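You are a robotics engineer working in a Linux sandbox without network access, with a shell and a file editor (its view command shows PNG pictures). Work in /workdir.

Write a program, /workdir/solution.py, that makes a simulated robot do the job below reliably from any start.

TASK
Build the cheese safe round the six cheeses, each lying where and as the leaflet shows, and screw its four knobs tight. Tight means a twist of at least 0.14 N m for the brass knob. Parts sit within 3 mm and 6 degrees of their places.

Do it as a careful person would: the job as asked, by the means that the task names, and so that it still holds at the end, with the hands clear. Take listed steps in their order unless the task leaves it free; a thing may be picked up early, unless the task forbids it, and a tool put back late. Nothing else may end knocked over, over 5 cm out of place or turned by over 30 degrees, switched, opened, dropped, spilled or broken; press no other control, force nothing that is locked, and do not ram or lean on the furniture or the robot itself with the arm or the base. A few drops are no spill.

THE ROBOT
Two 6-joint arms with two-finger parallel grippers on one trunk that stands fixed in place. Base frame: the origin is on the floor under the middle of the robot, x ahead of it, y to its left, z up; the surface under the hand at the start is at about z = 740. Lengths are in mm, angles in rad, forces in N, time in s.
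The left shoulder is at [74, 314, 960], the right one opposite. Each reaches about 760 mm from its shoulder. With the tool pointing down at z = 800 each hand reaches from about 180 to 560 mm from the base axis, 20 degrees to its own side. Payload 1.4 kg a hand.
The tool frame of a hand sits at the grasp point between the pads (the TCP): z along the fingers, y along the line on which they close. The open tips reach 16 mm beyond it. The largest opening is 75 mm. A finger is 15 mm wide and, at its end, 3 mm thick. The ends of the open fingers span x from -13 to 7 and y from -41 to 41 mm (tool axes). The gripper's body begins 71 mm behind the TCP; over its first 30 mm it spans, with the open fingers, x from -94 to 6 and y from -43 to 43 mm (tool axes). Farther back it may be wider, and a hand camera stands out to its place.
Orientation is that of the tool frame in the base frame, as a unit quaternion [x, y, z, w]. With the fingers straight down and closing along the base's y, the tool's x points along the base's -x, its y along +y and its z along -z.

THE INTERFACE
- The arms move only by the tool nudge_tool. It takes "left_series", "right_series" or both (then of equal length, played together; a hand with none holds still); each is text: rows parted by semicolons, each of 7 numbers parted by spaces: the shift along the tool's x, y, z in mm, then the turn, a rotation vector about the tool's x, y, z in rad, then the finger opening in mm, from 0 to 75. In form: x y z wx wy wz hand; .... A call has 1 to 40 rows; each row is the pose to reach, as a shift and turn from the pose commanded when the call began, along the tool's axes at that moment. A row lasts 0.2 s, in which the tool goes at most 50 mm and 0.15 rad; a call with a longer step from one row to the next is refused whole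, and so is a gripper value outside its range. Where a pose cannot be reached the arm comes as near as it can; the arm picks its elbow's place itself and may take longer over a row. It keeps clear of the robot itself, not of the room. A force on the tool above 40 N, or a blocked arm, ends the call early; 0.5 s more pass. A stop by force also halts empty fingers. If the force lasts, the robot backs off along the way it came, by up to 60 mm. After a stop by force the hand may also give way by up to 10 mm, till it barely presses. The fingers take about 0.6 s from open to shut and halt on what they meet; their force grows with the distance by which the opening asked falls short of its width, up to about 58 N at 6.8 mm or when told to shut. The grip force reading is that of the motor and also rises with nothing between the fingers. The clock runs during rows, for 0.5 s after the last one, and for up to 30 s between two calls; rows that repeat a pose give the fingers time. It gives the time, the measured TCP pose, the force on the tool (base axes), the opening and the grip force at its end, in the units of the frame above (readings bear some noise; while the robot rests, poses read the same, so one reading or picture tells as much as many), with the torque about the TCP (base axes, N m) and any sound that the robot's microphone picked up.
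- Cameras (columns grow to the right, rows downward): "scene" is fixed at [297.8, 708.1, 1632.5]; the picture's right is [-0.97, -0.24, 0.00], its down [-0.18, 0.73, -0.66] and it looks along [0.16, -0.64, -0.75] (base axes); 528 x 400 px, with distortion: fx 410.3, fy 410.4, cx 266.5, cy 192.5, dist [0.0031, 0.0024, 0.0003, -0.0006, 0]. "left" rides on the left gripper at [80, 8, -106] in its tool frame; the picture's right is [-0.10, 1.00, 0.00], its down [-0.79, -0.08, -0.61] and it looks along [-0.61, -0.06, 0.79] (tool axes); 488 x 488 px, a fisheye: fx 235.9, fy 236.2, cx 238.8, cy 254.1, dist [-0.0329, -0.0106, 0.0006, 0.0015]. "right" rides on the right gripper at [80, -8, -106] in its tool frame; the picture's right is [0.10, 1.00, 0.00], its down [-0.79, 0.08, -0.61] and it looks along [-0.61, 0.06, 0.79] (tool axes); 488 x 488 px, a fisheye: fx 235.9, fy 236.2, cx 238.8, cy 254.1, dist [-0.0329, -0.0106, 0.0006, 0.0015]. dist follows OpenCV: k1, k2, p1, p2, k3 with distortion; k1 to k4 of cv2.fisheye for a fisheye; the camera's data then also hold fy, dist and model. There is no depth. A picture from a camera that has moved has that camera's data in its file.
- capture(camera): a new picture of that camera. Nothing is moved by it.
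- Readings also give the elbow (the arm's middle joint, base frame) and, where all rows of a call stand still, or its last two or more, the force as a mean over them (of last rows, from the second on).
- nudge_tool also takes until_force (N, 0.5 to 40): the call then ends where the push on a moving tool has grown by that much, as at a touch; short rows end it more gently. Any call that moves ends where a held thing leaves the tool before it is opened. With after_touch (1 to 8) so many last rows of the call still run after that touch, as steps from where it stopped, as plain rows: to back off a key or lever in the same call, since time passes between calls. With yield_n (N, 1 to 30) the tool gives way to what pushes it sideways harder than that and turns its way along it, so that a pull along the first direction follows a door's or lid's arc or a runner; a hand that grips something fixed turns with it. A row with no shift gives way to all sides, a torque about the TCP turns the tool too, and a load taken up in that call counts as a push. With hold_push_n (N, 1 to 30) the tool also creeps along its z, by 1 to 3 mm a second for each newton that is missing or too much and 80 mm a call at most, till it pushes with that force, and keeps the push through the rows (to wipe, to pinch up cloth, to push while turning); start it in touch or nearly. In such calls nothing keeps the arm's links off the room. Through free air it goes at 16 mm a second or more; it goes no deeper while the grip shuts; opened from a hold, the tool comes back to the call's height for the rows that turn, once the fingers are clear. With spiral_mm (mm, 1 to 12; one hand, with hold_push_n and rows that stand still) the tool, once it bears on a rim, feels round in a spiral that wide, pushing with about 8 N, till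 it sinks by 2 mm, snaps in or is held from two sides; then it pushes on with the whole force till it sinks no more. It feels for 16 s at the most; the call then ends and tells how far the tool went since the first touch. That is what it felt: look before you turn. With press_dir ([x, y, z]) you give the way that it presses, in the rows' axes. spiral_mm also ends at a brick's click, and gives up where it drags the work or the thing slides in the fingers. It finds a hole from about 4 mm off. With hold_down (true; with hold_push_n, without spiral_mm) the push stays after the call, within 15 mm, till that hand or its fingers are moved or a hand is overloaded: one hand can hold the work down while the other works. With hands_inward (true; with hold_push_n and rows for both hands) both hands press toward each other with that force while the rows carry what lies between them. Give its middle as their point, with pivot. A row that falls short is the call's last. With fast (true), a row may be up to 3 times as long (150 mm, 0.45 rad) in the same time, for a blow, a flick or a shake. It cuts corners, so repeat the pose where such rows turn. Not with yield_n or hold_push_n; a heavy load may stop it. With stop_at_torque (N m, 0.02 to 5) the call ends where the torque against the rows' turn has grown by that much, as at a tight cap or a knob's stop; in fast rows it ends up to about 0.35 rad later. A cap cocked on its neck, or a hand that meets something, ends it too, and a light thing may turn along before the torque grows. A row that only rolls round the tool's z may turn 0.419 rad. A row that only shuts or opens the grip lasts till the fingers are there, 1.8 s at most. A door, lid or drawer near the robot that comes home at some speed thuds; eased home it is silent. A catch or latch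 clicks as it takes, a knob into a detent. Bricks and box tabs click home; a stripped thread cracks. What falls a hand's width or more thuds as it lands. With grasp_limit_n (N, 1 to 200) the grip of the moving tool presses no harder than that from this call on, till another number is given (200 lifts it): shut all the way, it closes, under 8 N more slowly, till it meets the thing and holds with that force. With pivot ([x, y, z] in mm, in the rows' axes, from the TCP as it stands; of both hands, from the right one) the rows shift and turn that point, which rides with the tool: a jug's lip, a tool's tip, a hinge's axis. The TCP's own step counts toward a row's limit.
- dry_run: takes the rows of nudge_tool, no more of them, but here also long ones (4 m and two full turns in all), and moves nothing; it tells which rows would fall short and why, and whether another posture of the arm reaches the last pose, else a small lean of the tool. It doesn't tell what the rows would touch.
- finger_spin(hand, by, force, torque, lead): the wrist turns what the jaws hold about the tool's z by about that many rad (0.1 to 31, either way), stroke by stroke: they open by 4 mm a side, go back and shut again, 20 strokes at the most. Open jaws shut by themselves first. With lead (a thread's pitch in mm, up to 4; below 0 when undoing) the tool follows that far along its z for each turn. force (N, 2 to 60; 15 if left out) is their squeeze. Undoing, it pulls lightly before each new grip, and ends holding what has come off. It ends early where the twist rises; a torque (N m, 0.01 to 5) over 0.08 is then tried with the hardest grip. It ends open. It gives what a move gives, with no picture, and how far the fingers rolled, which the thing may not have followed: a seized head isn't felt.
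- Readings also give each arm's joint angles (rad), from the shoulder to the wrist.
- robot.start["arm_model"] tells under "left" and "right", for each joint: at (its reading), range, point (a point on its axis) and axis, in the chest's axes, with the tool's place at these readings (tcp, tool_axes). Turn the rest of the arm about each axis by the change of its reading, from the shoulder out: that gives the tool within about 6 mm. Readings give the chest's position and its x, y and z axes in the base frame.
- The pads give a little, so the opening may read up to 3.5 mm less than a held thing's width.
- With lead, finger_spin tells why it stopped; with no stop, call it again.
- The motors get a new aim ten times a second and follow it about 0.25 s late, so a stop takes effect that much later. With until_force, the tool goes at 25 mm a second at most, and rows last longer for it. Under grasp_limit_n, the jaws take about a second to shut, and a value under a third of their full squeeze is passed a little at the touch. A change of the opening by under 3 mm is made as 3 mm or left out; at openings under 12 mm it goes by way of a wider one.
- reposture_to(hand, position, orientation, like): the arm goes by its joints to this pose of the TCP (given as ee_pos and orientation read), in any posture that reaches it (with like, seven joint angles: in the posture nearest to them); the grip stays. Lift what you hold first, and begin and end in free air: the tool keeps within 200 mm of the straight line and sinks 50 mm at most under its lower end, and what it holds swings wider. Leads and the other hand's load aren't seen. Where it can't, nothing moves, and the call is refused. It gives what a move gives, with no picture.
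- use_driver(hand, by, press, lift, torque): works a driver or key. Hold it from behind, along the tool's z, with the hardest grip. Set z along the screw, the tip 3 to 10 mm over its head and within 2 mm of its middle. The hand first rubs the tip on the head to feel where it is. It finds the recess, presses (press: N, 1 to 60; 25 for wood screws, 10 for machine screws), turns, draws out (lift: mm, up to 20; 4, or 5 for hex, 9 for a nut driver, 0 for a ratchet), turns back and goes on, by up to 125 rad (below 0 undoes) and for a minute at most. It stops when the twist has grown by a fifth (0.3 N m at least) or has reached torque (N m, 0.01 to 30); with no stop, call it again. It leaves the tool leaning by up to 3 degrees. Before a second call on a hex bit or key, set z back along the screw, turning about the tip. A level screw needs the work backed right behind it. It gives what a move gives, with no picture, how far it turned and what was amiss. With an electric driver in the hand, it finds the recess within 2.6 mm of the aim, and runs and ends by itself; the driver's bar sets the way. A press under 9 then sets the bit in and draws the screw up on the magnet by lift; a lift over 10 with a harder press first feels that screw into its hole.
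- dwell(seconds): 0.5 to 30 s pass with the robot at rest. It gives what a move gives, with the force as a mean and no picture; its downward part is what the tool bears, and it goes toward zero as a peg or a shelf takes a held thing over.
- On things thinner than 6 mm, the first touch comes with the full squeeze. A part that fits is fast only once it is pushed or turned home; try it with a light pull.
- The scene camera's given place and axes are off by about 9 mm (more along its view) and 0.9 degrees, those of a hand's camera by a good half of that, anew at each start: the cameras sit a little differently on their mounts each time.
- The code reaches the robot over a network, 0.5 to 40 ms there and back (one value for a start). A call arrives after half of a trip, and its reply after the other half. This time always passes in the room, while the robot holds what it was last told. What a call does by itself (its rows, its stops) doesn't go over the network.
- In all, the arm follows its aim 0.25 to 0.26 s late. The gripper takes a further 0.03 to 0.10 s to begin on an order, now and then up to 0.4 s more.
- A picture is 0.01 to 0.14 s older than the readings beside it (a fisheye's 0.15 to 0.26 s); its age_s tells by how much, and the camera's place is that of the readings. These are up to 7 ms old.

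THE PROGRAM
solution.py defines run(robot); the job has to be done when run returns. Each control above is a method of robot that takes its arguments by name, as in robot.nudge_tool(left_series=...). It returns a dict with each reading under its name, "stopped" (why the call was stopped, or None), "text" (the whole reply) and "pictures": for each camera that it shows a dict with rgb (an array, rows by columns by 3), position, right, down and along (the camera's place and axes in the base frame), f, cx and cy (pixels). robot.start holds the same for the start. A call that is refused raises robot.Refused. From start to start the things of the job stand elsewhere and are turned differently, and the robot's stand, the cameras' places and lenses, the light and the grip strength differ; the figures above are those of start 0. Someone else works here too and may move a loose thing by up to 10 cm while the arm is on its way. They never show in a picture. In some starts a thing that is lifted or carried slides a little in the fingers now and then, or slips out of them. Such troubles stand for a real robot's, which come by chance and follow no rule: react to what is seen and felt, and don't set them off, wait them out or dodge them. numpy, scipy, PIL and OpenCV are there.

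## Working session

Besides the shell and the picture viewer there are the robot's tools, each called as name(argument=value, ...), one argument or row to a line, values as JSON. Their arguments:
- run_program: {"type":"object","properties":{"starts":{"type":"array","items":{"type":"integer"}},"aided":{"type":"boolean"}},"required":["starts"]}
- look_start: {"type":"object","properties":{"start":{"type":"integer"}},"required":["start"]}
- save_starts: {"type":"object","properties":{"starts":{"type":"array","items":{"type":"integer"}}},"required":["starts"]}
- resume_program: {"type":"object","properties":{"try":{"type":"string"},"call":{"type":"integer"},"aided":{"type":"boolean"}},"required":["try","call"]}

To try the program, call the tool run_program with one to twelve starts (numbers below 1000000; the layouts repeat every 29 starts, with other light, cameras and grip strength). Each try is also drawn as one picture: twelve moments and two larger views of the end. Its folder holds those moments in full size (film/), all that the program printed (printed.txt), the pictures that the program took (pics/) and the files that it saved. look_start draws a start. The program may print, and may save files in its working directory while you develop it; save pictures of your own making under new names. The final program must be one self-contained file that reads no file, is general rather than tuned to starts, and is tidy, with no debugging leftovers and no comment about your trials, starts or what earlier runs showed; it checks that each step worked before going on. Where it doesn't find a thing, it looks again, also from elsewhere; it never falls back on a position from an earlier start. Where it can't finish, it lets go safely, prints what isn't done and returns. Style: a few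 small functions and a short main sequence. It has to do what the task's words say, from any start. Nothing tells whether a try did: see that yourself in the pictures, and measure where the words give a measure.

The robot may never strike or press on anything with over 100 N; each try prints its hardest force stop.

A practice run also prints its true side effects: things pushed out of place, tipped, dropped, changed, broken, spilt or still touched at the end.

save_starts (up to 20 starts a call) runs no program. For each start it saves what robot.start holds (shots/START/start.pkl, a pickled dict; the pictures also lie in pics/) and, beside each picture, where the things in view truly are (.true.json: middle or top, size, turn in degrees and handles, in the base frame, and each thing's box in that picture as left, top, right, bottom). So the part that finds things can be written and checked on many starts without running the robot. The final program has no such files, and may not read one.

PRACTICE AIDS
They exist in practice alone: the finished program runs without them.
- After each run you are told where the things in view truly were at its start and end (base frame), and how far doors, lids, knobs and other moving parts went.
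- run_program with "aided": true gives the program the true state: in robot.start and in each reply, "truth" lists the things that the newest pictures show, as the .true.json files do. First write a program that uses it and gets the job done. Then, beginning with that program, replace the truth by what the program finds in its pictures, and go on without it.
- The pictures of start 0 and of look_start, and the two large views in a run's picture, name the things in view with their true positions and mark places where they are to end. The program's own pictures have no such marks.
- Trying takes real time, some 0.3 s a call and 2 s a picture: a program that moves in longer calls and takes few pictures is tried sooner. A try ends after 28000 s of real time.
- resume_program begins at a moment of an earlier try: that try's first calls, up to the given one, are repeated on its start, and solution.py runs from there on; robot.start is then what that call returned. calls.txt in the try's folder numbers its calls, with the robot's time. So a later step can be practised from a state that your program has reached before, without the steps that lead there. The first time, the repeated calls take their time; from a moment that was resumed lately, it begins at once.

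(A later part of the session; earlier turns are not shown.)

```bash
cd /workdir && cat src/c_*.py src/d_*.py
```

```text
# ---------------------------------------------------------------- what is known, and how pictures improve it

def spread(*values):
    """Six standard deviations from three in mm and three in degrees."""
    return np.array(values, float) * (1, 1, 1, DEG, DEG, DEG)


def lying(shift, turn):
    return spread(shift, shift, 0.25, 0.15, 0.15, turn)


class Belief:
    """The mean and covariance of all small unknown errors: of the arms, the cameras and the things."""

    def __init__(self):
        self.mean, self.cov = np.zeros(0), np.zeros((0, 0))
        self.things, self.arms, self.table = [], [], np.all(np.abs(GRID - (470, -50)) < (340, 600), 2)

    def add(self, sigma):
        index = slice(len(self.mean), len(self.mean) + len(sigma))
        self.mean, self.cov = np.pad(self.mean, (0, len(sigma))), np.pad(self.cov, (0, len(sigma)))
        self.loosen(index, sigma)
        return index

    def loosen(self, index, sigma):
        self.cov = self.cov.copy()
        self.cov[index, index] += np.diag(np.square(sigma))

    def reset(self, index, sigma):
        self.mean[index] = self.cov[index] = self.cov[:, index] = 0
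        self.loosen(index, sigma)

    def learn(self, slope, surprise, sigma):
        """Takes in one measurement that grows with the unknowns by `slope`."""
        gain = self.cov @ slope / (slope @ self.cov @ slope + sigma ** 2)
        self.mean, self.cov = self.mean + gain * surprise, self.cov - np.outer(gain, slope @ self.cov)

    def bodies(self):
        placed = [t for t in self.things if t.known and getattr(t.parent, "known", True)]
        return placed + [part for arm in self.arms for part in arm.parts]


class Frame:
    """An uncertain pose that rides on a parent frame (None: the room)."""

    def __init__(self, belief, kind=None):
        self.belief, self.kind, self.shape, self.index = belief, kind, SHAPES.get(kind), belief.add(np.zeros(6))
        self.parent, self.pivot, self.rest, self.known = None, np.eye(4), np.eye(4), False

    def put(self, parent, local, sigma, pivot=None):
        self.parent, self.pivot, self.known = parent, local if pivot is None else pivot, True
        self.rest = inv(self.pivot) @ local
        self.belief.reset(self.index, sigma)
        return self

    def loosen(self, sigma):
        self.belief.loosen(self.index, sigma)

    def local(self):
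        return self.pivot @ twist(self.belief.mean[self.index]) @ self.rest

    def pose(self):
        return self.local() if self.parent is None else self.parent.pose() @ self.local()

    def jacobian(self):
        """How the frame moves in the room (as a twist) with each unknown."""
        J = np.zeros((6, len(self.belief.mean))) if self.parent is None else self.parent.jacobian()
        G = self.pose() @ inv(self.rest)
        R = G[:3, :3]
        J[:, self.index] = np.block([[R, np.cross(G[:3, 3], R.T).T], [0 * R, R]])
        return J

    def rides_on(self, frame):
        return self is frame or (self.parent is not None and self.parent.rides_on(frame))

    def with_riders(self):
        return [t for t in self.belief.things if t is self or (t.known and t.rides_on(self))]


def capped(turns, limit=0.15):
    return turns / np.maximum(np.abs(turns).max(-1, keepdims=True) / limit, 1)


class Linkage:
    """An arm whose true joint angles differ from the readings.

    They do so by offsets, by sag, by slack that comes and goes, and by a trim: turns of the joints, capped in size,
    that shift the tool so that the readings are about true where the hand points down ahead of the shoulder.
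    """

    OFFSET = np.array([0.35, 0.35, 0.4, 3.8, 1.6, 3.5]) * DEG
    SAG = np.array([0.0, 0.05, 0.04, 0.3, 0.45, 0.3]) * DEG
    SLACK = np.array([0.13, 0.08, 0.1, 0.2, 0.2, 0.3]) * DEG

    def __init__(self, belief, side, q, mount):
        self.belief, self.side, self.q, self.mount, self.tints = belief, side, q, mount, []
        self.offset, self.sag, self.slack, self.trim = (
            belief.add(sigma) for sigma in (self.OFFSET, 0.7 * self.SAG, self.SLACK, (3, 2.5, 3)))
        self.foot, self.camera = Frame(belief), Frame(belief).put(self, mount, spread(4, 4, 5, 0.4, 0.4, 0.4))
        self.parts = [Frame(belief, kind).put(self, np.eye(4), np.zeros(6)) for kind in ("finger+", "finger-", "palm")]
        self.foot.put(None, np.eye(4), spread(1.5, 1.5, 1.5, 0.25, 0.35, 0), pose((60, 300 * side, 920)))
        belief.mean[self.foot.index] = spread(0, 0, 0, 0, -0.85, 0)
        tie = np.eye(len(belief.mean))
        tie[self.trim, self.offset] = -motions(*chain(side, ik(side, pose((400, 300 * side, 800), DOWN))))[:3]
        belief.cov = tie @ belief.cov @ tie.T
        self.set_reading(q, 75.0)
        belief.arms.append(self)

    def set_reading(self, q, width):
        b, keep = self.belief, np.exp(-np.abs(q - self.q).sum() / 0.6)
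        b.mean[self.slack] *= keep
        b.cov[self.slack] *= keep
        b.cov[:, self.slack] *= keep
        b.cov[self.slack, self.slack] += np.diag(self.SLACK ** 2 * (1 - keep ** 2))
        self.q, self.width, self.cache = q, width, (None, None)
        for finger, sign in zip(self.parts, (1, -1)):
            finger.pivot = pose(sign * width / 2 * EY)

    def error(self, q):
        """How far the joints truly lie from these readings, and how that grows with the sag and with the trim."""
        x, links = self.belief.mean, chain(self.side, q)
        load = gravity(*links)
        trims = capped((x[self.trim] + np.eye(4, 3)) @ np.linalg.inv(motions(*links) + 1e-9 * np.eye(6))[:, :3].T)
        return x[self.offset] + x[self.slack] + (self.SAG + x[self.sag]) * load + trims[3], load, trims[:3] - trims[3]

    def links_at(self, q):
        """The true joint points, joint axes and tool pose for some readings."""
        F, (points, axes, T) = self.foot.pose(), chain(self.side, q + self.error(q)[0])
        return apply(F, points), axes @ F[:3, :3].T, F @ T

    def links(self):
        if self.cache[0] != self.belief.mean.tobytes():
            self.cache = self.belief.mean.tobytes(), self.links_at(self.q)
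        return self.cache[1]

    def pose(self):
        return self.links()[2]

    def jacobian(self):
        (points, axes, _), (_, load, trims) = self.links(), self.error(self.q)
        J, S = self.foot.jacobian(), motions(points, axes, np.eye(4))
        J[:, self.offset], J[:, self.slack], J[:, self.sag], J[:, self.trim] = S, S, S * load, S @ trims.T
        return J

    def rides_on(self, frame):
        return self is frame


def link_balls(points, axes):
    """Centres and radii of balls that cover an arm from its shoulder to its wrist."""
    upper, fore = np.linspace(points[1], points[2], 6), np.linspace(points[2], points[3], 7)
    return np.vstack([upper, fore, points[4], points[4] + 45 * unit(np.cross(points[4] - points[3], axes[3]))]), 45.0


def tone(rgb):
    """Log brightness, log red over blue, and greenness."""
    r, g, b = np.moveaxis(np.log(rgb + 10), -1, 0)
    return np.stack([np.log(rgb.mean(-1) + 10), r - b, g - (r + b) / 2], -1)


class Picture:
    """A fisheye picture, with the readings of both arms at its time."""

    def __init__(self, data, arm):
        self.arm, self.readings = arm, [(a.q, a.width) for a in arm.belief.arms]
        self.focal, self.centre = np.array([data["f"], data["fy"]]), np.array([data["cx"] + 1.3, data["cy"] + 0.3])
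        self.dist, self.raw = data["dist"], data["rgb"]
        self.rgb = cv2.GaussianBlur(self.raw.astype(np.float32), (0, 0), 0.6)
        tones = tone(self.rgb[20:230:3, 60:430:3]).reshape(-1, 3)
        arm.tints.append(np.percentile(tones[tones[:, 0] >= np.median(tones[:, 0]), 1], 20))
        self.cast = np.array([0, np.median(arm.tints) + 0.29, 0])

    def recall(self):
        """Sets the arms' models as they stood for this picture."""
        for arm, reading in zip(self.arm.belief.arms, self.readings):
            arm.set_reading(*reading)
        return self

    def project(self, X):
        r = np.hypot(X[..., 0], X[..., 1]) + 1e-9
        angle = np.arctan2(r, X[..., 2])
        bent = angle * np.polyval([*self.dist[::-1], 1], np.minimum(angle, 1.5) ** 2)
        return X[..., :2] * (bent / r)[..., None] * self.focal + self.centre

    def shows(self, uv):
        return np.linalg.norm(uv - 243.5, axis=-1) < 233

    def tones(self, rgb):
        return tone(rgb) - self.cast * np.clip((252 - rgb.max(-1, keepdims=True)) / 20, 0, 1)

    def colours(self, uv):
        return cv2.remap(self.rgb, uv.astype(np.float32), None, cv2.INTER_CUBIC).clip(0, 255)


def cast_rays(picture, rays, owner=None, solid=None):
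    """Distance, paint and upward share of the normal of what each ray meets first, its own solid aside."""
    belief, eye = picture.arm.belief, picture.arm.camera.pose()[:3, 3]
    depth = np.where(rays[:, 2] < -0.05, (TABLE - eye[2]) / np.minimum(rays[:, 2], -0.05), 1e4)
    on_table = belief.table[cells(eye + depth[:, None] * rays)]
    paint, upward = np.where(on_table, PAINT["table"], PAINT["vague"]), np.ones(len(rays))
    for body in belief.bodies():
        T = body.pose()
        origin, local = apply(inv(T), eye), rays @ T[:3, :3]
        for k, s in enumerate(body.shape.solids):
            to_centre = s.centre - origin
            near = np.maximum(local @ to_centre, 0) ** 2 > to_centre @ to_centre - s.radius ** 2
            near = np.flatnonzero(near if owner is None else near & ((owner != id(body)) | (solid != k)))
            if len(near):
                t, normal = s.hit(origin, local[near])
                first = t < depth[near]
                near = near[first]
                depth[near], paint[near], upward[near] = t[first], s.paint, normal[first] @ T[2, :3]
    for arm in belief.arms:
        if arm is not picture.arm:
            centres, radius = link_balls(*arm.links()[:2])
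            t = rays @ (centres - eye).T
            t = np.where((t > 0) & (np.sum((centres - eye) ** 2, 1) - t ** 2 < radius ** 2), t, np.inf).min(1)
            paint[t < depth] = PAINT["vague"]
            depth = np.minimum(depth, t)
    return depth, paint, upward


def expected(paint, upward):
    tones = TONES[paint]
    tones[:, 0] -= np.where(paint == PAINT["black"], 0, 0.7 * (1 - np.clip(upward, 0, 1)))
    return tones


def distinct(sides):
    """Whether the tones on the two sides of each edge differ enough to be sure that it shows."""
    return np.linalg.norm((sides[:, 0, :3] - sides[:, 1, :3]) / (0.3, 0.3, 0.15), axis=1) > 1


def visible_edges(picture, bodies, faint=False):
    """For each body, the edge points in view and the tones expected on their left and right."""
    C, rows = picture.arm.camera.pose(), []
    for body in bodies:
        T, s = body.pose(), body.shape
        to_eye = apply(inv(T), C[:3, 3]) - s.points
        far = np.linalg.norm(to_eye, axis=1)
        left, right = np.sum(s.left * to_eye, 1) / far, np.sum(s.right * to_eye, 1) / far
        use = (np.maximum(left, right) > 0) & (s.crease | (np.minimum(left, right) < 0)) & (far < 750)
        use &= picture.shows(picture.project(apply(inv(C) @ T, s.points))) & (s.paint != PAINT["vague"])
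        i = np.flatnonzero(use)
        rows.append((i, np.full(len(i), id(body)), s.solid[i], s.paint[i], -unit(to_eye[i]) @ T[:3, :3].T, far[i],
                     np.column_stack([left[i], right[i]]), np.column_stack([s.left[i], s.right[i]]).reshape(-1, 2, 3) @ T[2, :3]))
    index, owner, solid, paint, rays, far, facing, upward = map(np.concatenate, zip(*rows))
    depth, behind, behind_up = cast_rays(picture, rays, owner, solid)
    sides = np.stack([expected(np.where(facing[:, k] > 0, paint, behind),
                               np.where(facing[:, k] > 0, upward[:, k], behind_up)) for k in (0, 1)], 1)
    sliver = (facing.min(1) > 0) & (facing.min(1) < 0.12)
    seen = (depth > far - 2.0) & (distinct(sides) | faint) & ~sliver
    seen &= (behind != PAINT["vague"]) | (depth > far + 10) | (facing.min(1) > 0)
    return {b: (index[m], sides[m]) for b in bodies for m in [seen & (owner == id(b))] if m.sum() >= 6}


def edge_geometry(picture, body, index):
    """Where edge points fall in the picture, the edges' normals there, and how they shift with a twist of the body."""
    C, T = picture.arm.camera.pose(), body.pose()
    X = apply(T, body.shape.points[index])
    seen = apply(inv(C), X)
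    uv = picture.project(seen)
    slope = (picture.project(seen[:, None] + 0.01 * C[:3, :3]) - uv[:, None]) / 0.01
    along = unit(np.einsum("ni,nij->nj", body.shape.along[index] @ T[:3, :3].T, slope))
    normal = along[:, ::-1] * (-1, 1)
    g = np.einsum("nij,nj->ni", slope, normal)
    return uv, normal, np.hstack([g, np.cross(X, g)])


def search_edges(picture, uv, normal, sides, sigma):
    """The likeliest edge on each normal: its offset in pixels and the belief in it."""
    reach = int(2.5 * sigma.max()) + 2
    steps = np.arange(-2 * reach - 4, 2 * reach + 5) / 2
    profile = picture.colours(uv[:, None] + steps[:, None] * normal[:, None])
    tones, steps = picture.tones(profile), steps[4:-4]
    rise = np.linalg.norm(profile[:, 2:] - profile[:, :-2], axis=2)
    before, here, after = rise[:, 2:-4], rise[:, 3:-3], rise[:, 4:-2]
    offset = steps + 0.25 * np.clip((after - before) / np.maximum(2 * here - before - after, 1e-6), -1, 1)
    offset -= 0.2 * np.tanh(2 * (tones[:, :-8, 0] - tones[:, 8:, 0]))
    strength = (here / (profile[:, 4:-4].mean(2) + 25) / 0.1) ** 2
    misfit = sum(np.minimum((((t - sides[:, k, None, :3]) / sides[:, k, None, 3:]) ** 2).sum(2), 9)
                 for k, t in enumerate((tones[:, :-8], tones[:, 8:])))
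    chance = ((here > before) & (here >= after)) * strength / (1 + strength) * np.exp(-misfit / 4)
    chance *= np.exp(-0.5 * (offset / sigma[:, None]) ** 2)
    best = np.arange(len(uv)), chance.argmax(1)
    return offset[best], chance[best] / (chance.sum(1) + 0.04)


def fit(picture, bodies, rounds=7, widest=12.0, jolt=0.0):
    """Fits the bodies' edges to the picture, updates the belief, and tells how well each body matched (0 to 1)."""
    belief, camera = picture.arm.belief, picture.arm.camera
    prior, scores, cov = belief.mean, {}, belief.cov
    belief.mean = prior + jolt
    for n in range(rounds):
        if n in (0, rounds // 2, rounds - 2):
            edges = visible_edges(picture, bodies, n == rounds - 2)
        H, pull, eye = np.zeros_like(cov), np.zeros_like(prior), camera.jacobian()
        for body, (index, sides) in edges.items():
            uv, normal, J = edge_geometry(picture, body, index)
            A = body.jacobian() - eye
            doubt = np.sqrt(np.maximum(np.sum(J @ (A @ belief.cov @ A.T) * J, 1), 0))
            sigma = np.hypot(0.7, np.minimum(doubt, widest) * max(0, 1 - n / (rounds - 2.0)) ** 2)
            offset, weight = search_edges(picture, uv, normal, sides, sigma)
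            scores[body] = weight[distinct(sides)].sum() / max(distinct(sides).sum(), 1), distinct(sides).sum()
            weight *= min(1, 25 / (weight.sum() + 1e-6)) / (0.6 * sigma) ** 2
            H += A.T @ (J.T * weight) @ J @ A
            pull += A.T @ (J.T @ (weight * offset))
        cov = np.linalg.solve(np.eye(len(H)) + belief.cov @ H, belief.cov)
        belief.mean = prior + cov @ (pull + H @ (belief.mean - prior))
    belief.cov = (cov + cov.T) / 2
    return scores


def overall(scores):
    return sum(match * n for match, n in scores) / (sum(n for _, n in scores) + 3)


def best_fit(picture, bodies, tries, enough=0.7):
    """Fits from several starting points, drawn from the belief, till one matches well."""
    belief, rng, results = picture.arm.belief, np.random.default_rng(0), []
    mean, cov = belief.mean, belief.cov
    while len(results) < tries and not (results and results[-1][0] > enough):
        belief.mean, belief.cov = mean, cov
        jolt = rng.multivariate_normal(0 * mean, cov, check_valid="ignore") if results else 0.0
        scores = fit(picture, bodies, 12, 8 if results else 12, jolt)
        results.append((overall(scores.values()), belief.mean, belief.cov))
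    match, belief.mean, belief.cov = max(results, key=lambda result: result[0])
    return match


# ---------------------------------------------------------------- finding things on the table

CELL = 3.0
GRID = np.stack(np.meshgrid(np.arange(90, 880, CELL), np.arange(-760, 690, CELL), indexing="ij"), -1)
SYMMETRY = {"knob": 0, "white": 0, "yellow": 0, "square": 4, "pyramid": 4, "heart": 1, "post": 1}


def hidden_by(picture, bodies):
    """The pixels that these bodies or the other arm cover."""
    C, mask = picture.arm.camera.pose(), np.zeros(picture.raw.shape[:2], np.uint8)
    clouds = [apply(inv(C) @ b.pose(), s.rings.reshape(-1, 3)) for b in bodies for s in b.shape.solids if len(s.rings) > 1]
    for arm in picture.arm.belief.arms:
        centres, radius = link_balls(*arm.links()[:2])
        clouds += [c + radius * np.vstack([np.eye(3), -np.eye(3)]) for c in apply(inv(C), centres) if arm is not picture.arm]
    for X in clouds:
        if np.linalg.norm(X.mean(0)) > 50 and X[:, 2].min() > -40:
            X = X[::len(X) // 40 + 1]
            cv2.fillConvexPoly(mask, cv2.convexHull(picture.project((X[:, None] + X).reshape(-1, 3)).astype(np.int32)), 1)
    return cv2.dilate(mask, np.ones((3, 3))) > 0


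class Overhead:
    """Maps from above: how much each spot, at a given height, looks like a given paint in some pictures."""

    def __init__(self, pictures):
        self.views, self.spots, self.maps = [], {}, {}
        for picture in pictures:
            C, tones = picture.recall().arm.camera.pose(), picture.tones(picture.rgb)
            clear = picture.shows(np.moveaxis(np.indices(tones.shape[:2]), 0, 2))
            clear &= ~hidden_by(picture, picture.arm.belief.bodies())
            light, blue, green = np.median(tones[clear & (np.abs(tones[..., 1] + 0.3) < 0.12) & (tones[..., 0] > 4)], 0)
            dark = 10 / np.exp(tones[..., 0])
            misfit = ((np.maximum(tones[..., 1] - blue * (1 - dark + 10 / np.exp(light)), 0) / (0.08 + 0.3 * dark)) ** 2
                      + ((tones[..., 2] - green) / (0.04 + 0.2 * dark)) ** 2 + (np.maximum(tones[..., 0] - light, 0) / 0.25) ** 4)
            self.views.append((picture, C, np.dstack([tones, 1 / (1 + (misfit / 4) ** 2), clear]).astype(np.float32)))

    def level(self, height):
        """For each picture, the tones and the likeness to the table over the grid, and their weight."""
        if height not in self.spots:
            self.spots[height] = []
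            for picture, C, layers in self.views:
                X = apply(inv(C), np.dstack([GRID, np.full(GRID.shape[:2], TABLE + height)]))
                far, seen = np.linalg.norm(X, axis=2), cv2.remap(layers, picture.project(X).astype(np.float32), None, 1)
                weight = seen[..., 4] * (350 / far) ** 3 * (C[2, 3] - TABLE) / far
                self.spots[height].append((seen[..., :3], seen[..., 3], weight.astype(np.float32)))
        return self.spots[height]

    def likeness(self, paint, height):
        if (paint, height) not in self.maps:
            total, weights = 0.005 * (paint == PAINT["table"]), 0.01
            for tones, table, weight in self.level(height):
                misfit = np.sum(((tones - TONES[paint, :3]) / TONES[paint, 3:] / (1.8, 1.3, 1.3)) ** 2, 2)
                total += weight * (1.4 * table if paint == PAINT["table"] else (1 - table ** 2) / (1 + (misfit / 6) ** 2))
                weights += weight
            self.maps[paint, height] = np.minimum(total / weights, 1).astype(np.float32)
        return self.maps[paint, height]

    def table_top(self, things):
        """Where the table's top is, with all that lies on it."""
        seen = cv2.morphologyEx(np.uint8(self.likeness(PAINT["table"], 0) > 0.5), cv2.MORPH_OPEN, np.ones((3, 3)))
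        _, labels, stats, _ = cv2.connectedComponentsWithStats(seen)
        top = (labels == 1 + stats[1:, -1].argmax()) | covered(things)
        ends = top[:, np.abs(GRID[0, :, 1]) > 470].sum(1)  # between the ends, the robot's stand is as blue as the table
        top[:np.flatnonzero(ends[:100] < ends[100:150].mean() / 2).max(initial=0) + 1] = top[:, [0, -1]] = False
        return cv2.morphologyEx(np.pad(np.uint8(top), 20), cv2.MORPH_CLOSE, np.ones((35, 35)))[20:-20, 20:-20] > 0

    def candidates(self, thing, allowed, count):
        """The poses on the table at which the maps look most like the thing."""
        inside, around = top_view(thing)
        folds = SYMMETRY.get(thing.kind, 2)
        yaws = np.arange(0, 2 * np.pi / folds, (4 if thing.shape.high[0] > 60 else 12) * DEG) if folds else [0.0]

        def match(marks, yaw):
            total = np.zeros(np.add(GRID.shape[:2], 120), np.float32)
            for x, y, height, paint in marks:
                i, j = 60 - np.round(rot(yaw * EZ)[:2, :2] @ (x, y) / CELL).astype(int)
                total[i:i + len(GRID), j:j + GRID.shape[1]] += self.likeness(paint, height)
            return total[60:-60, 60:-60] / len(marks)
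        scores, found = np.array([(match(inside, a) * match(around, a)) ** 2 for a in yaws]) * allowed, []
        while len(found) < count and scores.max() > 0.02:
            k, i, j = np.unravel_index(scores.argmax(), scores.shape)
            found.append((flat(*GRID[i, j], TABLE, yaws[k]), scores.max()))
            turn = np.abs(np.angle(np.exp(1j * folds * (np.array(yaws) - yaws[k])))) / max(folds, 1)
            scores[turn < 0.5, max(i - 5, 0):i + 6, max(j - 5, 0):j + 7] = 0
        return found


def top_view(thing):
    """Marks (x, y, height, paint) on a thing and its riders as seen from above, and on the table round it."""
    shape = thing.shape
    low, high = shape.low[:2] - 14, shape.high[:2] + 14
    step = np.clip((high - low).max() / 60, 1, 3)
    xy = np.stack(np.meshgrid(*(np.arange(a, b, step) for a, b in zip(low, high)), indexing="ij"), -1)
    height, paint = np.zeros(xy.shape[:2]), np.zeros(xy.shape[:2], np.uint8)
    rays = unit(np.dstack([xy, np.full(xy.shape[:2], -1e5)])).reshape(-1, 3)
    for part in thing.with_riders():
        T = inv(part.pose()) @ thing.pose()
        for solid in part.shape.solids:
            z = 1e5 + (solid.hit(apply(T, 1e5 * EZ), rays @ T[:3, :3].T)[0] * rays[:, 2]).reshape(height.shape)
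            paint[z > height], height = solid.paint, np.maximum(height, z)
    depth, away = (cv2.distanceTransform(m.astype(np.uint8), cv2.DIST_L2, 3) * step for m in (paint > 0, paint == 0))
    marks, pick = np.dstack([xy, np.round(height / 8) * 8, paint]), np.random.default_rng(0).permutation
    rim = (depth > 2) & ((depth < 10) | (paint == PAINT["mat"]) | (height > 100))
    inside = [pick(marks[(paint == p) & rim])[:60] for p in np.unique(paint[rim]) if p not in (PAINT["hole"], PAINT["brass"] * (height.max() > 100))]
    around = pick(marks[(away > 3) & (away < 9)])[:50]
    around[:, 2] = np.round(shape.high[2] / 12) * 8
    return ([(x, y, z, int(p)) for x, y, z, p in group] for group in (np.vstack(inside), around))


def footprint(thing, T=None):
    low, high = thing.shape.low, thing.shape.high
    corners = rect(*(high - low)[:2] / 2, *(high + low)[:2] / 2)
    return apply(thing.pose() if T is None else T, np.column_stack([corners, np.zeros(4)]))[:, :2]


def cells(P):
    """The cells of the grid under some points."""
    index = np.int32((P[..., :2] - GRID[0, 0]) / CELL + 0.5).clip(0, np.array(GRID.shape[:2]) - 1)
    return index[..., 0], index[..., 1]


def covered(things, T=None):
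    mask = np.zeros(GRID.shape[:2], np.uint8)
    for thing in things:
        cv2.fillConvexPoly(mask, np.round((footprint(thing, T) - GRID[0, 0]) / CELL)[:, ::-1].astype(np.int32), 1)
    return mask > 0


def try_pose(thing, T, pictures, sigma):
    """Fits a thing from a guessed pose in the pictures that show it best, and tells how well it matched."""
    thing.put(None, T, sigma)
    group, worth = thing.with_riders(), []
    for picture in pictures:
        far = np.linalg.norm(picture.recall().arm.camera.pose()[:3, 3] - T[:3, 3])
        worth.append(sum(len(index) for index, _ in visible_edges(picture, group).values()) / far ** 2)
    best = [pictures[i] for i in np.argsort(worth)[::-1][:3] if worth[i] > 0]
    effort = (12, 12) if sigma[0] > 10 else (7, 5)
    return overall([score for picture in best for score in fit(picture.recall(), group, *effort).values()])


def find(things, pictures, least=0.55, sigma=lying(3, 5), table=None):
    """Looks for things that lie on the table; the best matches claim their places first."""
    belief, offers = things[0].belief, []
    for thing in things:
        thing.known = False
    overhead = Overhead(pictures)
    others = [t for t in belief.things if t.known and t.parent is None]
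    for kind in dict.fromkeys(t.kind for t in things):
        alike = [t for t in things if t.kind == kind]
        free = ~covered(others) & ((overhead.table_top(others) if table is None else table) | (alike[0].shape.high[0] > 60))
        guesses = overhead.candidates(alike[0], free, len(alike) + 3)
        if "rack" in kind:
            guesses += [(T @ flat(0, 0, 0, np.pi), likeness) for T, likeness in guesses]
        for T, likeness in guesses:
            for _ in range(1 + ("rack" in kind)):
                saved, guess = (belief.mean.copy(), belief.cov.copy()), flat(*T[:2, 3], TABLE, yaw_of(T))
                match, T = try_pose(alike[0], guess, pictures, sigma), alike[0].pose()
                offers.append((match + 0.3 * likeness, match, kind, guess, T))
                (belief.mean, belief.cov), alike[0].known = saved, False
    for _, match, kind, guess, T in sorted(offers, key=lambda offer: -offer[0]):
        thing = next((t for t in things if t.kind == kind and not t.known), None)
        if thing and match > least and all(np.linalg.norm((t.pose() - T)[:2, 3]) > 20 for t in things if t.known):
            try_pose(thing, guess, pictures, sigma)
    note("  offers", [(o[2], round(o[1], 2), o[4][:2, 3].round()) for o in sorted(offers, key=lambda o: -o[0])[:3 * len(things)] if len(things) < 4])
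```

```bash
cd /workdir && cat src/e_*.py src/f_*.py
```

```text
# ---------------------------------------------------------------- moving the arms

class Trouble(Exception):
    """A step did not go as planned."""


class Hopeless(Exception):
    """The job can't be finished."""


def eased(n):
    t = np.arange(1, n + 1) / n
    return t - np.sin(2 * np.pi * t) / (4 * np.pi)


def play(moves, rest=1, **options):
    """Sends a row for each commanded pose of one or both arms; tells whether the torque asked for ended them."""
    moves = {arm: np.array([*aims] + [aims[-1]] * rest) for arm, aims in moves.items()}
    first = next(iter(moves))
    for k in range(0, len(moves[first]), 40):
        for arm, aims in moves.items():
            rows = np.round([(*D[:3, 3], *rotvec(D[:3, :3]), arm.opening) for D in inv(arm.aim) @ aims[k:k + 40]], 5)
            options[arm.hand + "_series"] = "; ".join(" ".join("%.5f" % v for v in row) for row in rows)
        reply = first.robot.nudge_tool(**options)
        for arm in first.belief.arms:
            arm.read(reply)
        stopped = reply["stopped"] or ("out of reach" in reply["text"] and "a pose was out of reach")
        for arm, aims in moves.items():
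            arm.aim = aims[k:k + 40][-1]
            if stopped:
                arm.aim_anew()
        if stopped and "torque" in stopped:
            return True
        if stopped:
            first.blocked += [] if "left the tool" in stopped else [moves[first][-1]]
            raise Trouble(stopped)
    return False


class Arm(Linkage):
    """One arm. Poses given to it are true poses in the room; `aim` is the command, in the terms of its readings."""

    def __init__(self, robot, belief, hand):
        self.robot, self.hand, self.side, self.opening, self.held = robot, hand, SIDE[hand], 75.0, None
        self.aim, self.reply, self.blocked = self.as_read(robot.start), robot.start, []
        mount = inv(self.aim) @ self.camera_of(robot.start["pictures"][hand])
        super().__init__(belief, self.side, ik(self.side, self.aim), mount)

    @staticmethod
    def camera_of(data):
        return pose(data["position"], np.column_stack([data["right"], data["down"], data["along"]]))

    def as_read(self, reply):
        return pose(reply[self.hand + "_ee_pos"], fk(self.side, np.delete(reply[self.hand + "_joint angles"], 2))[:3, :3])

    def read(self, reply):
        self.reply = reply
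        self.set_reading(ik(self.side, self.as_read(reply)), reply[self.hand + "_width"])

    def aim_anew(self):
        """Makes the present pose the command, which a stop has left a little unsure."""
        self.aim = fk(self.side, self.q)
        try:
            self.read(self.robot.reposture_to(
                hand=self.hand, position=self.aim[:3, 3].tolist(), like=self.reply[self.hand + "_joint angles"],
                orientation=Rotation.from_matrix(self.aim[:3, :3]).as_quat().tolist()))
            note("  aim anew", self.hand, brief(inv(self.aim) @ fk(self.side, self.q)), self.reply["text"].split("\n")[-1])
        except self.robot.Refused as refusal:
            print("The %s arm keeps its command: %s" % (self.hand, refusal))

    def reach(self, T):
        """How far one or many poses lie inside the arm's limits and clear of the robot's chest."""
        wrist = np.maximum(T[..., :3, :] @ (-44, 0, -166.3, 1) - (130, np.inf, 900), 0)
        x, T = self.belief.mean, inv(self.foot.pose()) @ T
        true = ik(self.side, T)
        q = true - x[self.offset] - capped(true - ik(self.side, shifted(T, -x[self.trim])))
        return np.min([leeway(true) + 0.02, leeway(q), 2 * (1.2 - q[..., 0]), np.linalg.norm(wrist, axis=-1) / 100 - 1.05], 0)

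    def joints_for(self, T):
        q = true = ik(self.side, inv(self.foot.pose()) @ T)
        for _ in range(6):
            q = true - self.error(np.maximum(q, (-9, -9, FORE_BEND + 0.05, -9, -9, -9)))[0]
        return q

    def aim_for(self, T, push=(0, 0, 0)):
        """The command that holds the tool at a pose while it pushes with some force."""
        q = self.joints_for(T)
        return fk(self.side, q + push @ motions(*self.links_at(q))[:3] / 1000 / STIFFNESS)

    def commanded(self):
        """The true pose that the command stands for."""
        return self.links_at(ik(self.side, self.aim))[2]

    def lag(self):
        """How far the tool trails its command."""
        return (self.commanded() - self.pose())[:3, 3]

    def follow(self, path, speed=1.0, **options):
        """Goes smoothly along a path of closely spaced joint angles."""
        poses = [fk(self.side, q) for q in path]
        steps = np.column_stack([[*map(gap, poses, poses[1:])], np.abs(np.diff(path, axis=0))]) / ((45,) + (0.14,) * 7)
        rows = np.cumsum([0, *steps.max(1)])
        times = eased(int(1.5 * rows[-1] / speed) + 2) * rows[-1]
        path = np.transpose([np.interp(times, rows, v) for v in path.T])
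        return play({self: [fk(self.side, q) for q in path]}, fast=speed > 1, **options)

    def glide(self, aim, step=12.0, **options):
        """Changes the command along a straight line, by about `step` mm a row."""
        d, a = gap(self.aim, aim)
        return play({self: [between(self.aim, aim, t) for t in eased(int(max(d / step, a / 0.08)) + 2)]}, **options)

    def line(self, T, step=12.0, **options):
        return self.glide(self.aim_for(T), step, **options)

    def nudge(self, shift, turn=(0, 0, 0), step=12.0, **options):
        """Changes the command by a shift and a turn in the room's axes."""
        T = self.commanded()
        return self.line(pose(T[:3, 3] + shift, rot(turn) @ T[:3, :3]), step, **options)

    def miss(self, T):
        """The shift and the turn that would bring the tool to a pose."""
        here = self.pose()
        return T[:3, 3] - here[:3, 3], rotvec(T[:3, :3] @ here[:3, :3].T)

    def settle(self, T, tolerance=0.8, tries=3):
        for _ in range(tries):
            shift, turn = self.miss(T)
            if np.hypot(np.linalg.norm(shift), 70 * np.linalg.norm(turn)) < tolerance:
                break
            if np.linalg.norm(self.lag()) > 12:
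                raise Trouble("something is in the way of the %s hand" % self.hand)
            self.nudge(0.7 * shift, 0.7 * turn)

    def open(self, width):
        self.opening = float(np.clip(width, 0, 75))
        play({self: [self.aim]}, rest=0)

    def grip(self, force):
        self.opening = 0.0
        play({self: [self.aim]}, rest=1, grasp_limit_n=force)

    def look(self):
        data = self.robot.capture(camera=self.hand)["pictures"][self.hand]
        self.set_reading(ik(self.side, self.camera_of(data) @ inv(self.mount)), self.width)
        return Picture(data, self)


# ---------------------------------------------------------------- grasps

Grasps = namedtuple("Grasps", "pick held width cost")  # tool poses in the thing's frame, as taken and once lifted


def pinch(point, yaw, tilt, lean=0.0):
    """The tool pose that puts the pads' ends round a point."""
    return pose(point, tool_frame(yaw * DEG, tilt * DEG, lean * DEG)) @ pose(-10 * EZ)


def side_grasps(height, sides, tilts=range(-20, 61, 10), skews=(0,)):
    """Grasps across upright sides, each given as (yaw, width, x, y). A skewed grasp turns the thing as it shuts."""
    for (yaw, width, x, y), half_turn, tilt, skew in itertools.product(sides, (0, 180), (*tilts, 45, 55), skews):
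        point = (x, y, max(height, 4.2 + 6 * np.cos(tilt * DEG) + 6.5 * abs(np.sin(tilt * DEG)), 20 * (tilt == 55)))
        yield (pinch(point, yaw + half_turn + skew, tilt), pinch(point, yaw + half_turn, tilt),
               width * (1 + abs(skew) / 75), ((tilt - 15) / 30) ** 2 + abs(skew) / 4 + 10 * (tilt == 55))


def round_grasps(height, width):
    return side_grasps(height, [(yaw, width, 0, 0) for yaw in range(0, 180, 15)])


def log_grasps():
    for yaw, tilt, lean, y in itertools.product((90, 270), range(-20, 51, 10), range(-24, 25, 12), (0, -11, 11)):
        tool = pose((0, y, 13.2), rot(lean * DEG * EY)) @ pinch((0, 0, 1.8 + abs(lean) / 5), yaw, tilt)
        yield tool, tool, 32, ((tilt - 15) / 30) ** 2 + (lean / 10) ** 2 + abs(y) / 20


def panel_grasps():
    """Pinches on the top bar. They lean no more than a panel can in the rack without jamming."""
    for yaw, tilt, lean, x in itertools.product((0, 180), range(-20, 61, 10), (0, -2.5, 2.5), (0, -25, 25)):
        point = (x, 0, PANEL_HEIGHT - 12)
        yield (pose(point, rot(lean * DEG * EX)) @ pinch((0, 0, 0), yaw, tilt), pinch(point, yaw, tilt), 8,
               ((tilt - 15) / 30) ** 2 + abs(lean) / 4 + abs(x) / 12)


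def base_grasps(depth=8):
    """Pinches on the base's walls, with the corner of one fingertip wedged in a socket."""
    for (x, y), yaw, tilt in itertools.product(CORNERS, range(0, 360, 90), range(15, 51, 5)):
        out = np.sign((x, y)) * 14.25 * ((1, 0) if yaw % 180 else (0, 1))
        corner = flat(x + out[0], y + out[1], BASE_TOP - depth, yaw * DEG) @ pose(depth * (np.tan(min(tilt, 45) * DEG) - 1) * EX)
        tool = corner @ pose(R=tool_frame(0, tilt * DEG)) @ pose((-6, 0, -16))
        yield tool, tool, 11.5, ((tilt - 35) / 12) ** 2


def rack_grasps():
    """Pinches on the wall of the panel rack, with one finger in an outer slot; a short panel leaves its ends free."""
    for x, side, yaw, tilt, lean in itertools.product((-78, -40, 0, 40, 78), (-1, 1), (0, 180), (10, 25, 42, 52), range(-30, 31, 6)):
        tips = pose((x, side * (70.5 - abs(lean) / 12), RACK_TOP - 5), rot(lean * DEG * EX))
        tool = tips @ pinch((0, 0, 0), yaw, tilt) @ pose(-6 * EZ)
        yield tool, tool, 14, (lean / 12) ** 2 + (x / 50) ** 2 + 3 * (tilt > 45)


GRASPS = {kind: Grasps(*map(np.array, zip(*grasps))) for kind, grasps in {
    "white": round_grasps(13, 46), "yellow": round_grasps(11, 46), "knob": round_grasps(11, 22),
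    "roof": round_grasps(21, 23), "log": log_grasps(), "short": panel_grasps(), "long": panel_grasps(),
    "square": side_grasps(10, [(0, 46, 0, 0), (90, 46, 0, 0)], skews=(0, -20, 20)),
    "pyramid": side_grasps(9, [(0, 46, 0, 0), (90, 46, 0, 0)], skews=(0, -20, 20)),
    "heart": side_grasps(10, [(90, 50, 0, 8)], skews=(0, -20, 20)),
    "shelf": side_grasps(SHELF_TOP - 8, [(0, 49, 0, 0)]),
    "post": side_grasps(POST_HEIGHT - 28, [(0, 26, 0, 0), (90, 26, 0, 0)]),
    "base": base_grasps(), "panel rack": rack_grasps()}.items()}


# ---------------------------------------------------------------- room to move

MARGINS = (1, 2, 4, 7, 12, 20)
FINGER_GAP = 5.0


class Terrain:
    """Height maps, a cell to the mm, of all that stands in the room; each is widened by one of the margins."""

    def __init__(self, fixed, things):
        top = fixed.copy()
        solids = [apply(t.pose(), s.rings.reshape(-1, 3)) for t in things for s in t.shape.solids if len(s.rings) > 1]
        for P in sorted(solids, key=lambda P: P[:, 2].max()):
            cv2.fillConvexPoly(top, cv2.convexHull(np.int32(P[:, 1::-1] - GRID[0, 0, ::-1] + 0.5)), P[:, 2].max())
        self.maps = [cv2.dilate(top, cv2.getStructuringElement(cv2.MORPH_ELLIPSE, (2 * m + 1,) * 2)) for m in MARGINS]

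    def clearance(self, P, drop=0.0):
        """The widest margin that each cloud of points keeps, if they all sank by `drop`."""
        i, j = (np.clip(P[..., k] - GRID[0, 0, k] + 0.5, 0, self.maps[0].shape[k] - 1).astype(int) for k in (0, 1))
        return np.take((0, *MARGINS), sum((top[i, j] < P[..., 2] - drop).all(-1) for top in self.maps))


def placed(cloud, poses):
    return cloud @ np.swapaxes(poses[..., :3, :3], -1, -2) + poses[..., None, :3, 3]


def hand_cloud(opening):
    """Points on the hand for one or many openings."""
    clouds = [SHAPES[kind].cloud for kind in ("finger+", "finger-", "palm")]
    side = np.repeat([0.5, -0.5, 0], [len(c) for c in clouds])
    return np.vstack(clouds) + np.multiply.outer(opening, side)[..., None] * EY


HAND_SAG = np.clip(0.06 * np.linalg.norm(hand_cloud(0) - 16 * EZ, axis=1), 0.5, 8)


def above(tools, by):
    """Poses drawn back from grasps: upward, and a little along the fingers."""
    return shifted(tools, by * unit(EZ - 0.8 * tools[..., :3, 2]))


def retreat(arm, T, by):
    """The pose drawn back from a grasp by this much, or as far as the arm reaches."""
    tools = np.array([above(T, part * by) for part in np.linspace(0.1, 1, 10)])
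    return tools[max(np.minimum.accumulate(arm.reach(tools) > 0.03).sum() - 1, 0)]


def awkwardness(arm, tools, opening, rise, terrain=None):
    """A cost for each tool pose that grows near the arm's limits and near obstacles; infinite where it won't do."""
    margin = np.min([arm.reach(T) for T in (tools, shifted(tools, rise * EZ), above(tools, 35))], 0)
    cost = np.where(margin > 0.05, 0.15 / np.maximum(margin, 0.05), np.inf)
    for T in arm.blocked:
        cost += 4 * (np.linalg.norm((tools - T)[..., :3, :] * (200, 200, 200, 1), axis=(-1, -2)) < 130)
    if terrain:
        fits = np.isfinite(cost)
        cloud = hand_cloud(np.broadcast_to(opening, cost.shape)[fits])
        room = np.min([terrain.clearance(placed(cloud, T), HAND_SAG) for T in (tools[fits], above(tools[fits], 20))], 0)
        cost[fits] += np.where(room > 0, 8 / np.maximum(room, 1), np.inf)
    return cost


def arm_balls(arm, q):
    """Centres of balls of 50 mm radius that cover an arm and its hand."""
    points, axes, T = arm.links_at(q)
    hand = [(-44, 0, -125), (-44, 0, -75), (-10, 0, -30), (25, 0, -125), (85, 0, -120)]
    return np.vstack([link_balls(points, axes)[0], apply(T, hand)])


def path_room(arm, path, terrain):
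    """The least clearance along a path, as a share of what is wanted there; less is wanted near its ends."""
    tools, cloud = np.array([arm.links_at(q)[2] for q in path]), hand_cloud(max(arm.width, arm.opening))
    if arm.held:
        cloud = np.vstack([cloud, apply(arm.held.local(), arm.held.shape.cloud)])
    P = placed(cloud, tools)
    wanted = 0.12 * np.minimum(*(np.linalg.norm(P - end, axis=2).max(1) for end in P[[0, -1]]))
    share = terrain.clearance(P, np.minimum(wanted, 15)[:, None]) / np.clip(wanted, 0.1, 12)
    for other in arm.belief.arms:
        if other is not arm:
            mine = np.concatenate([P[:, ::8], [arm_balls(arm, q) for q in path]], 1)
            apart = np.linalg.norm(mine[:, :, None] - arm_balls(other, other.q), axis=3).min(2) - 50
            apart[:, P[:, ::8].shape[1]:] -= 50
            share = np.minimum(share, apart.min(1) / np.clip(wanted, 0.1, 25))
    return share[wanted > 1.5].min(initial=1)


def route(arm, goal, terrain):
    """A smooth path in joint space to a pose; it rises over what is in the way."""
    ends, rng = np.array([ik(arm.side, arm.aim), arm.joints_for(goal)]), np.random.default_rng(0)
    t, best = np.linspace(0, 1, 41)[:, None], (0, None)
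    blend = np.array([1, 5, 10, 10, 5, 1]) * t ** np.arange(6) * (1 - t) ** np.arange(5, -1, -1)
    for n in range(80):
        vias = []
        for q in ends:
            T, rise = fk(arm.side, q), min(25 * n, 260) * rng.uniform(0.2, 1)
            inward = unit(((60, 300 * arm.side, 0) - T[:3, 3]) * (1, 1, 0)) * rng.uniform(-0.1, 0.7)
            via = ik(arm.side, shifted(T, rise * (EZ + inward)))
            vias += [np.clip(via, Q_LOW + (0, 0, 0.35, 0, 0, 0), Q_HIGH - 0.03)] * 2
        path = blend @ [ends[0], *vias, ends[1]]
        best = max(best, (path_room(arm, path, terrain), path), key=lambda option: option[0])
        if best[0] > 0.95 - n / 100:
            return best[1]
    raise Trouble("no free path for the %s arm" % arm.hand)
```

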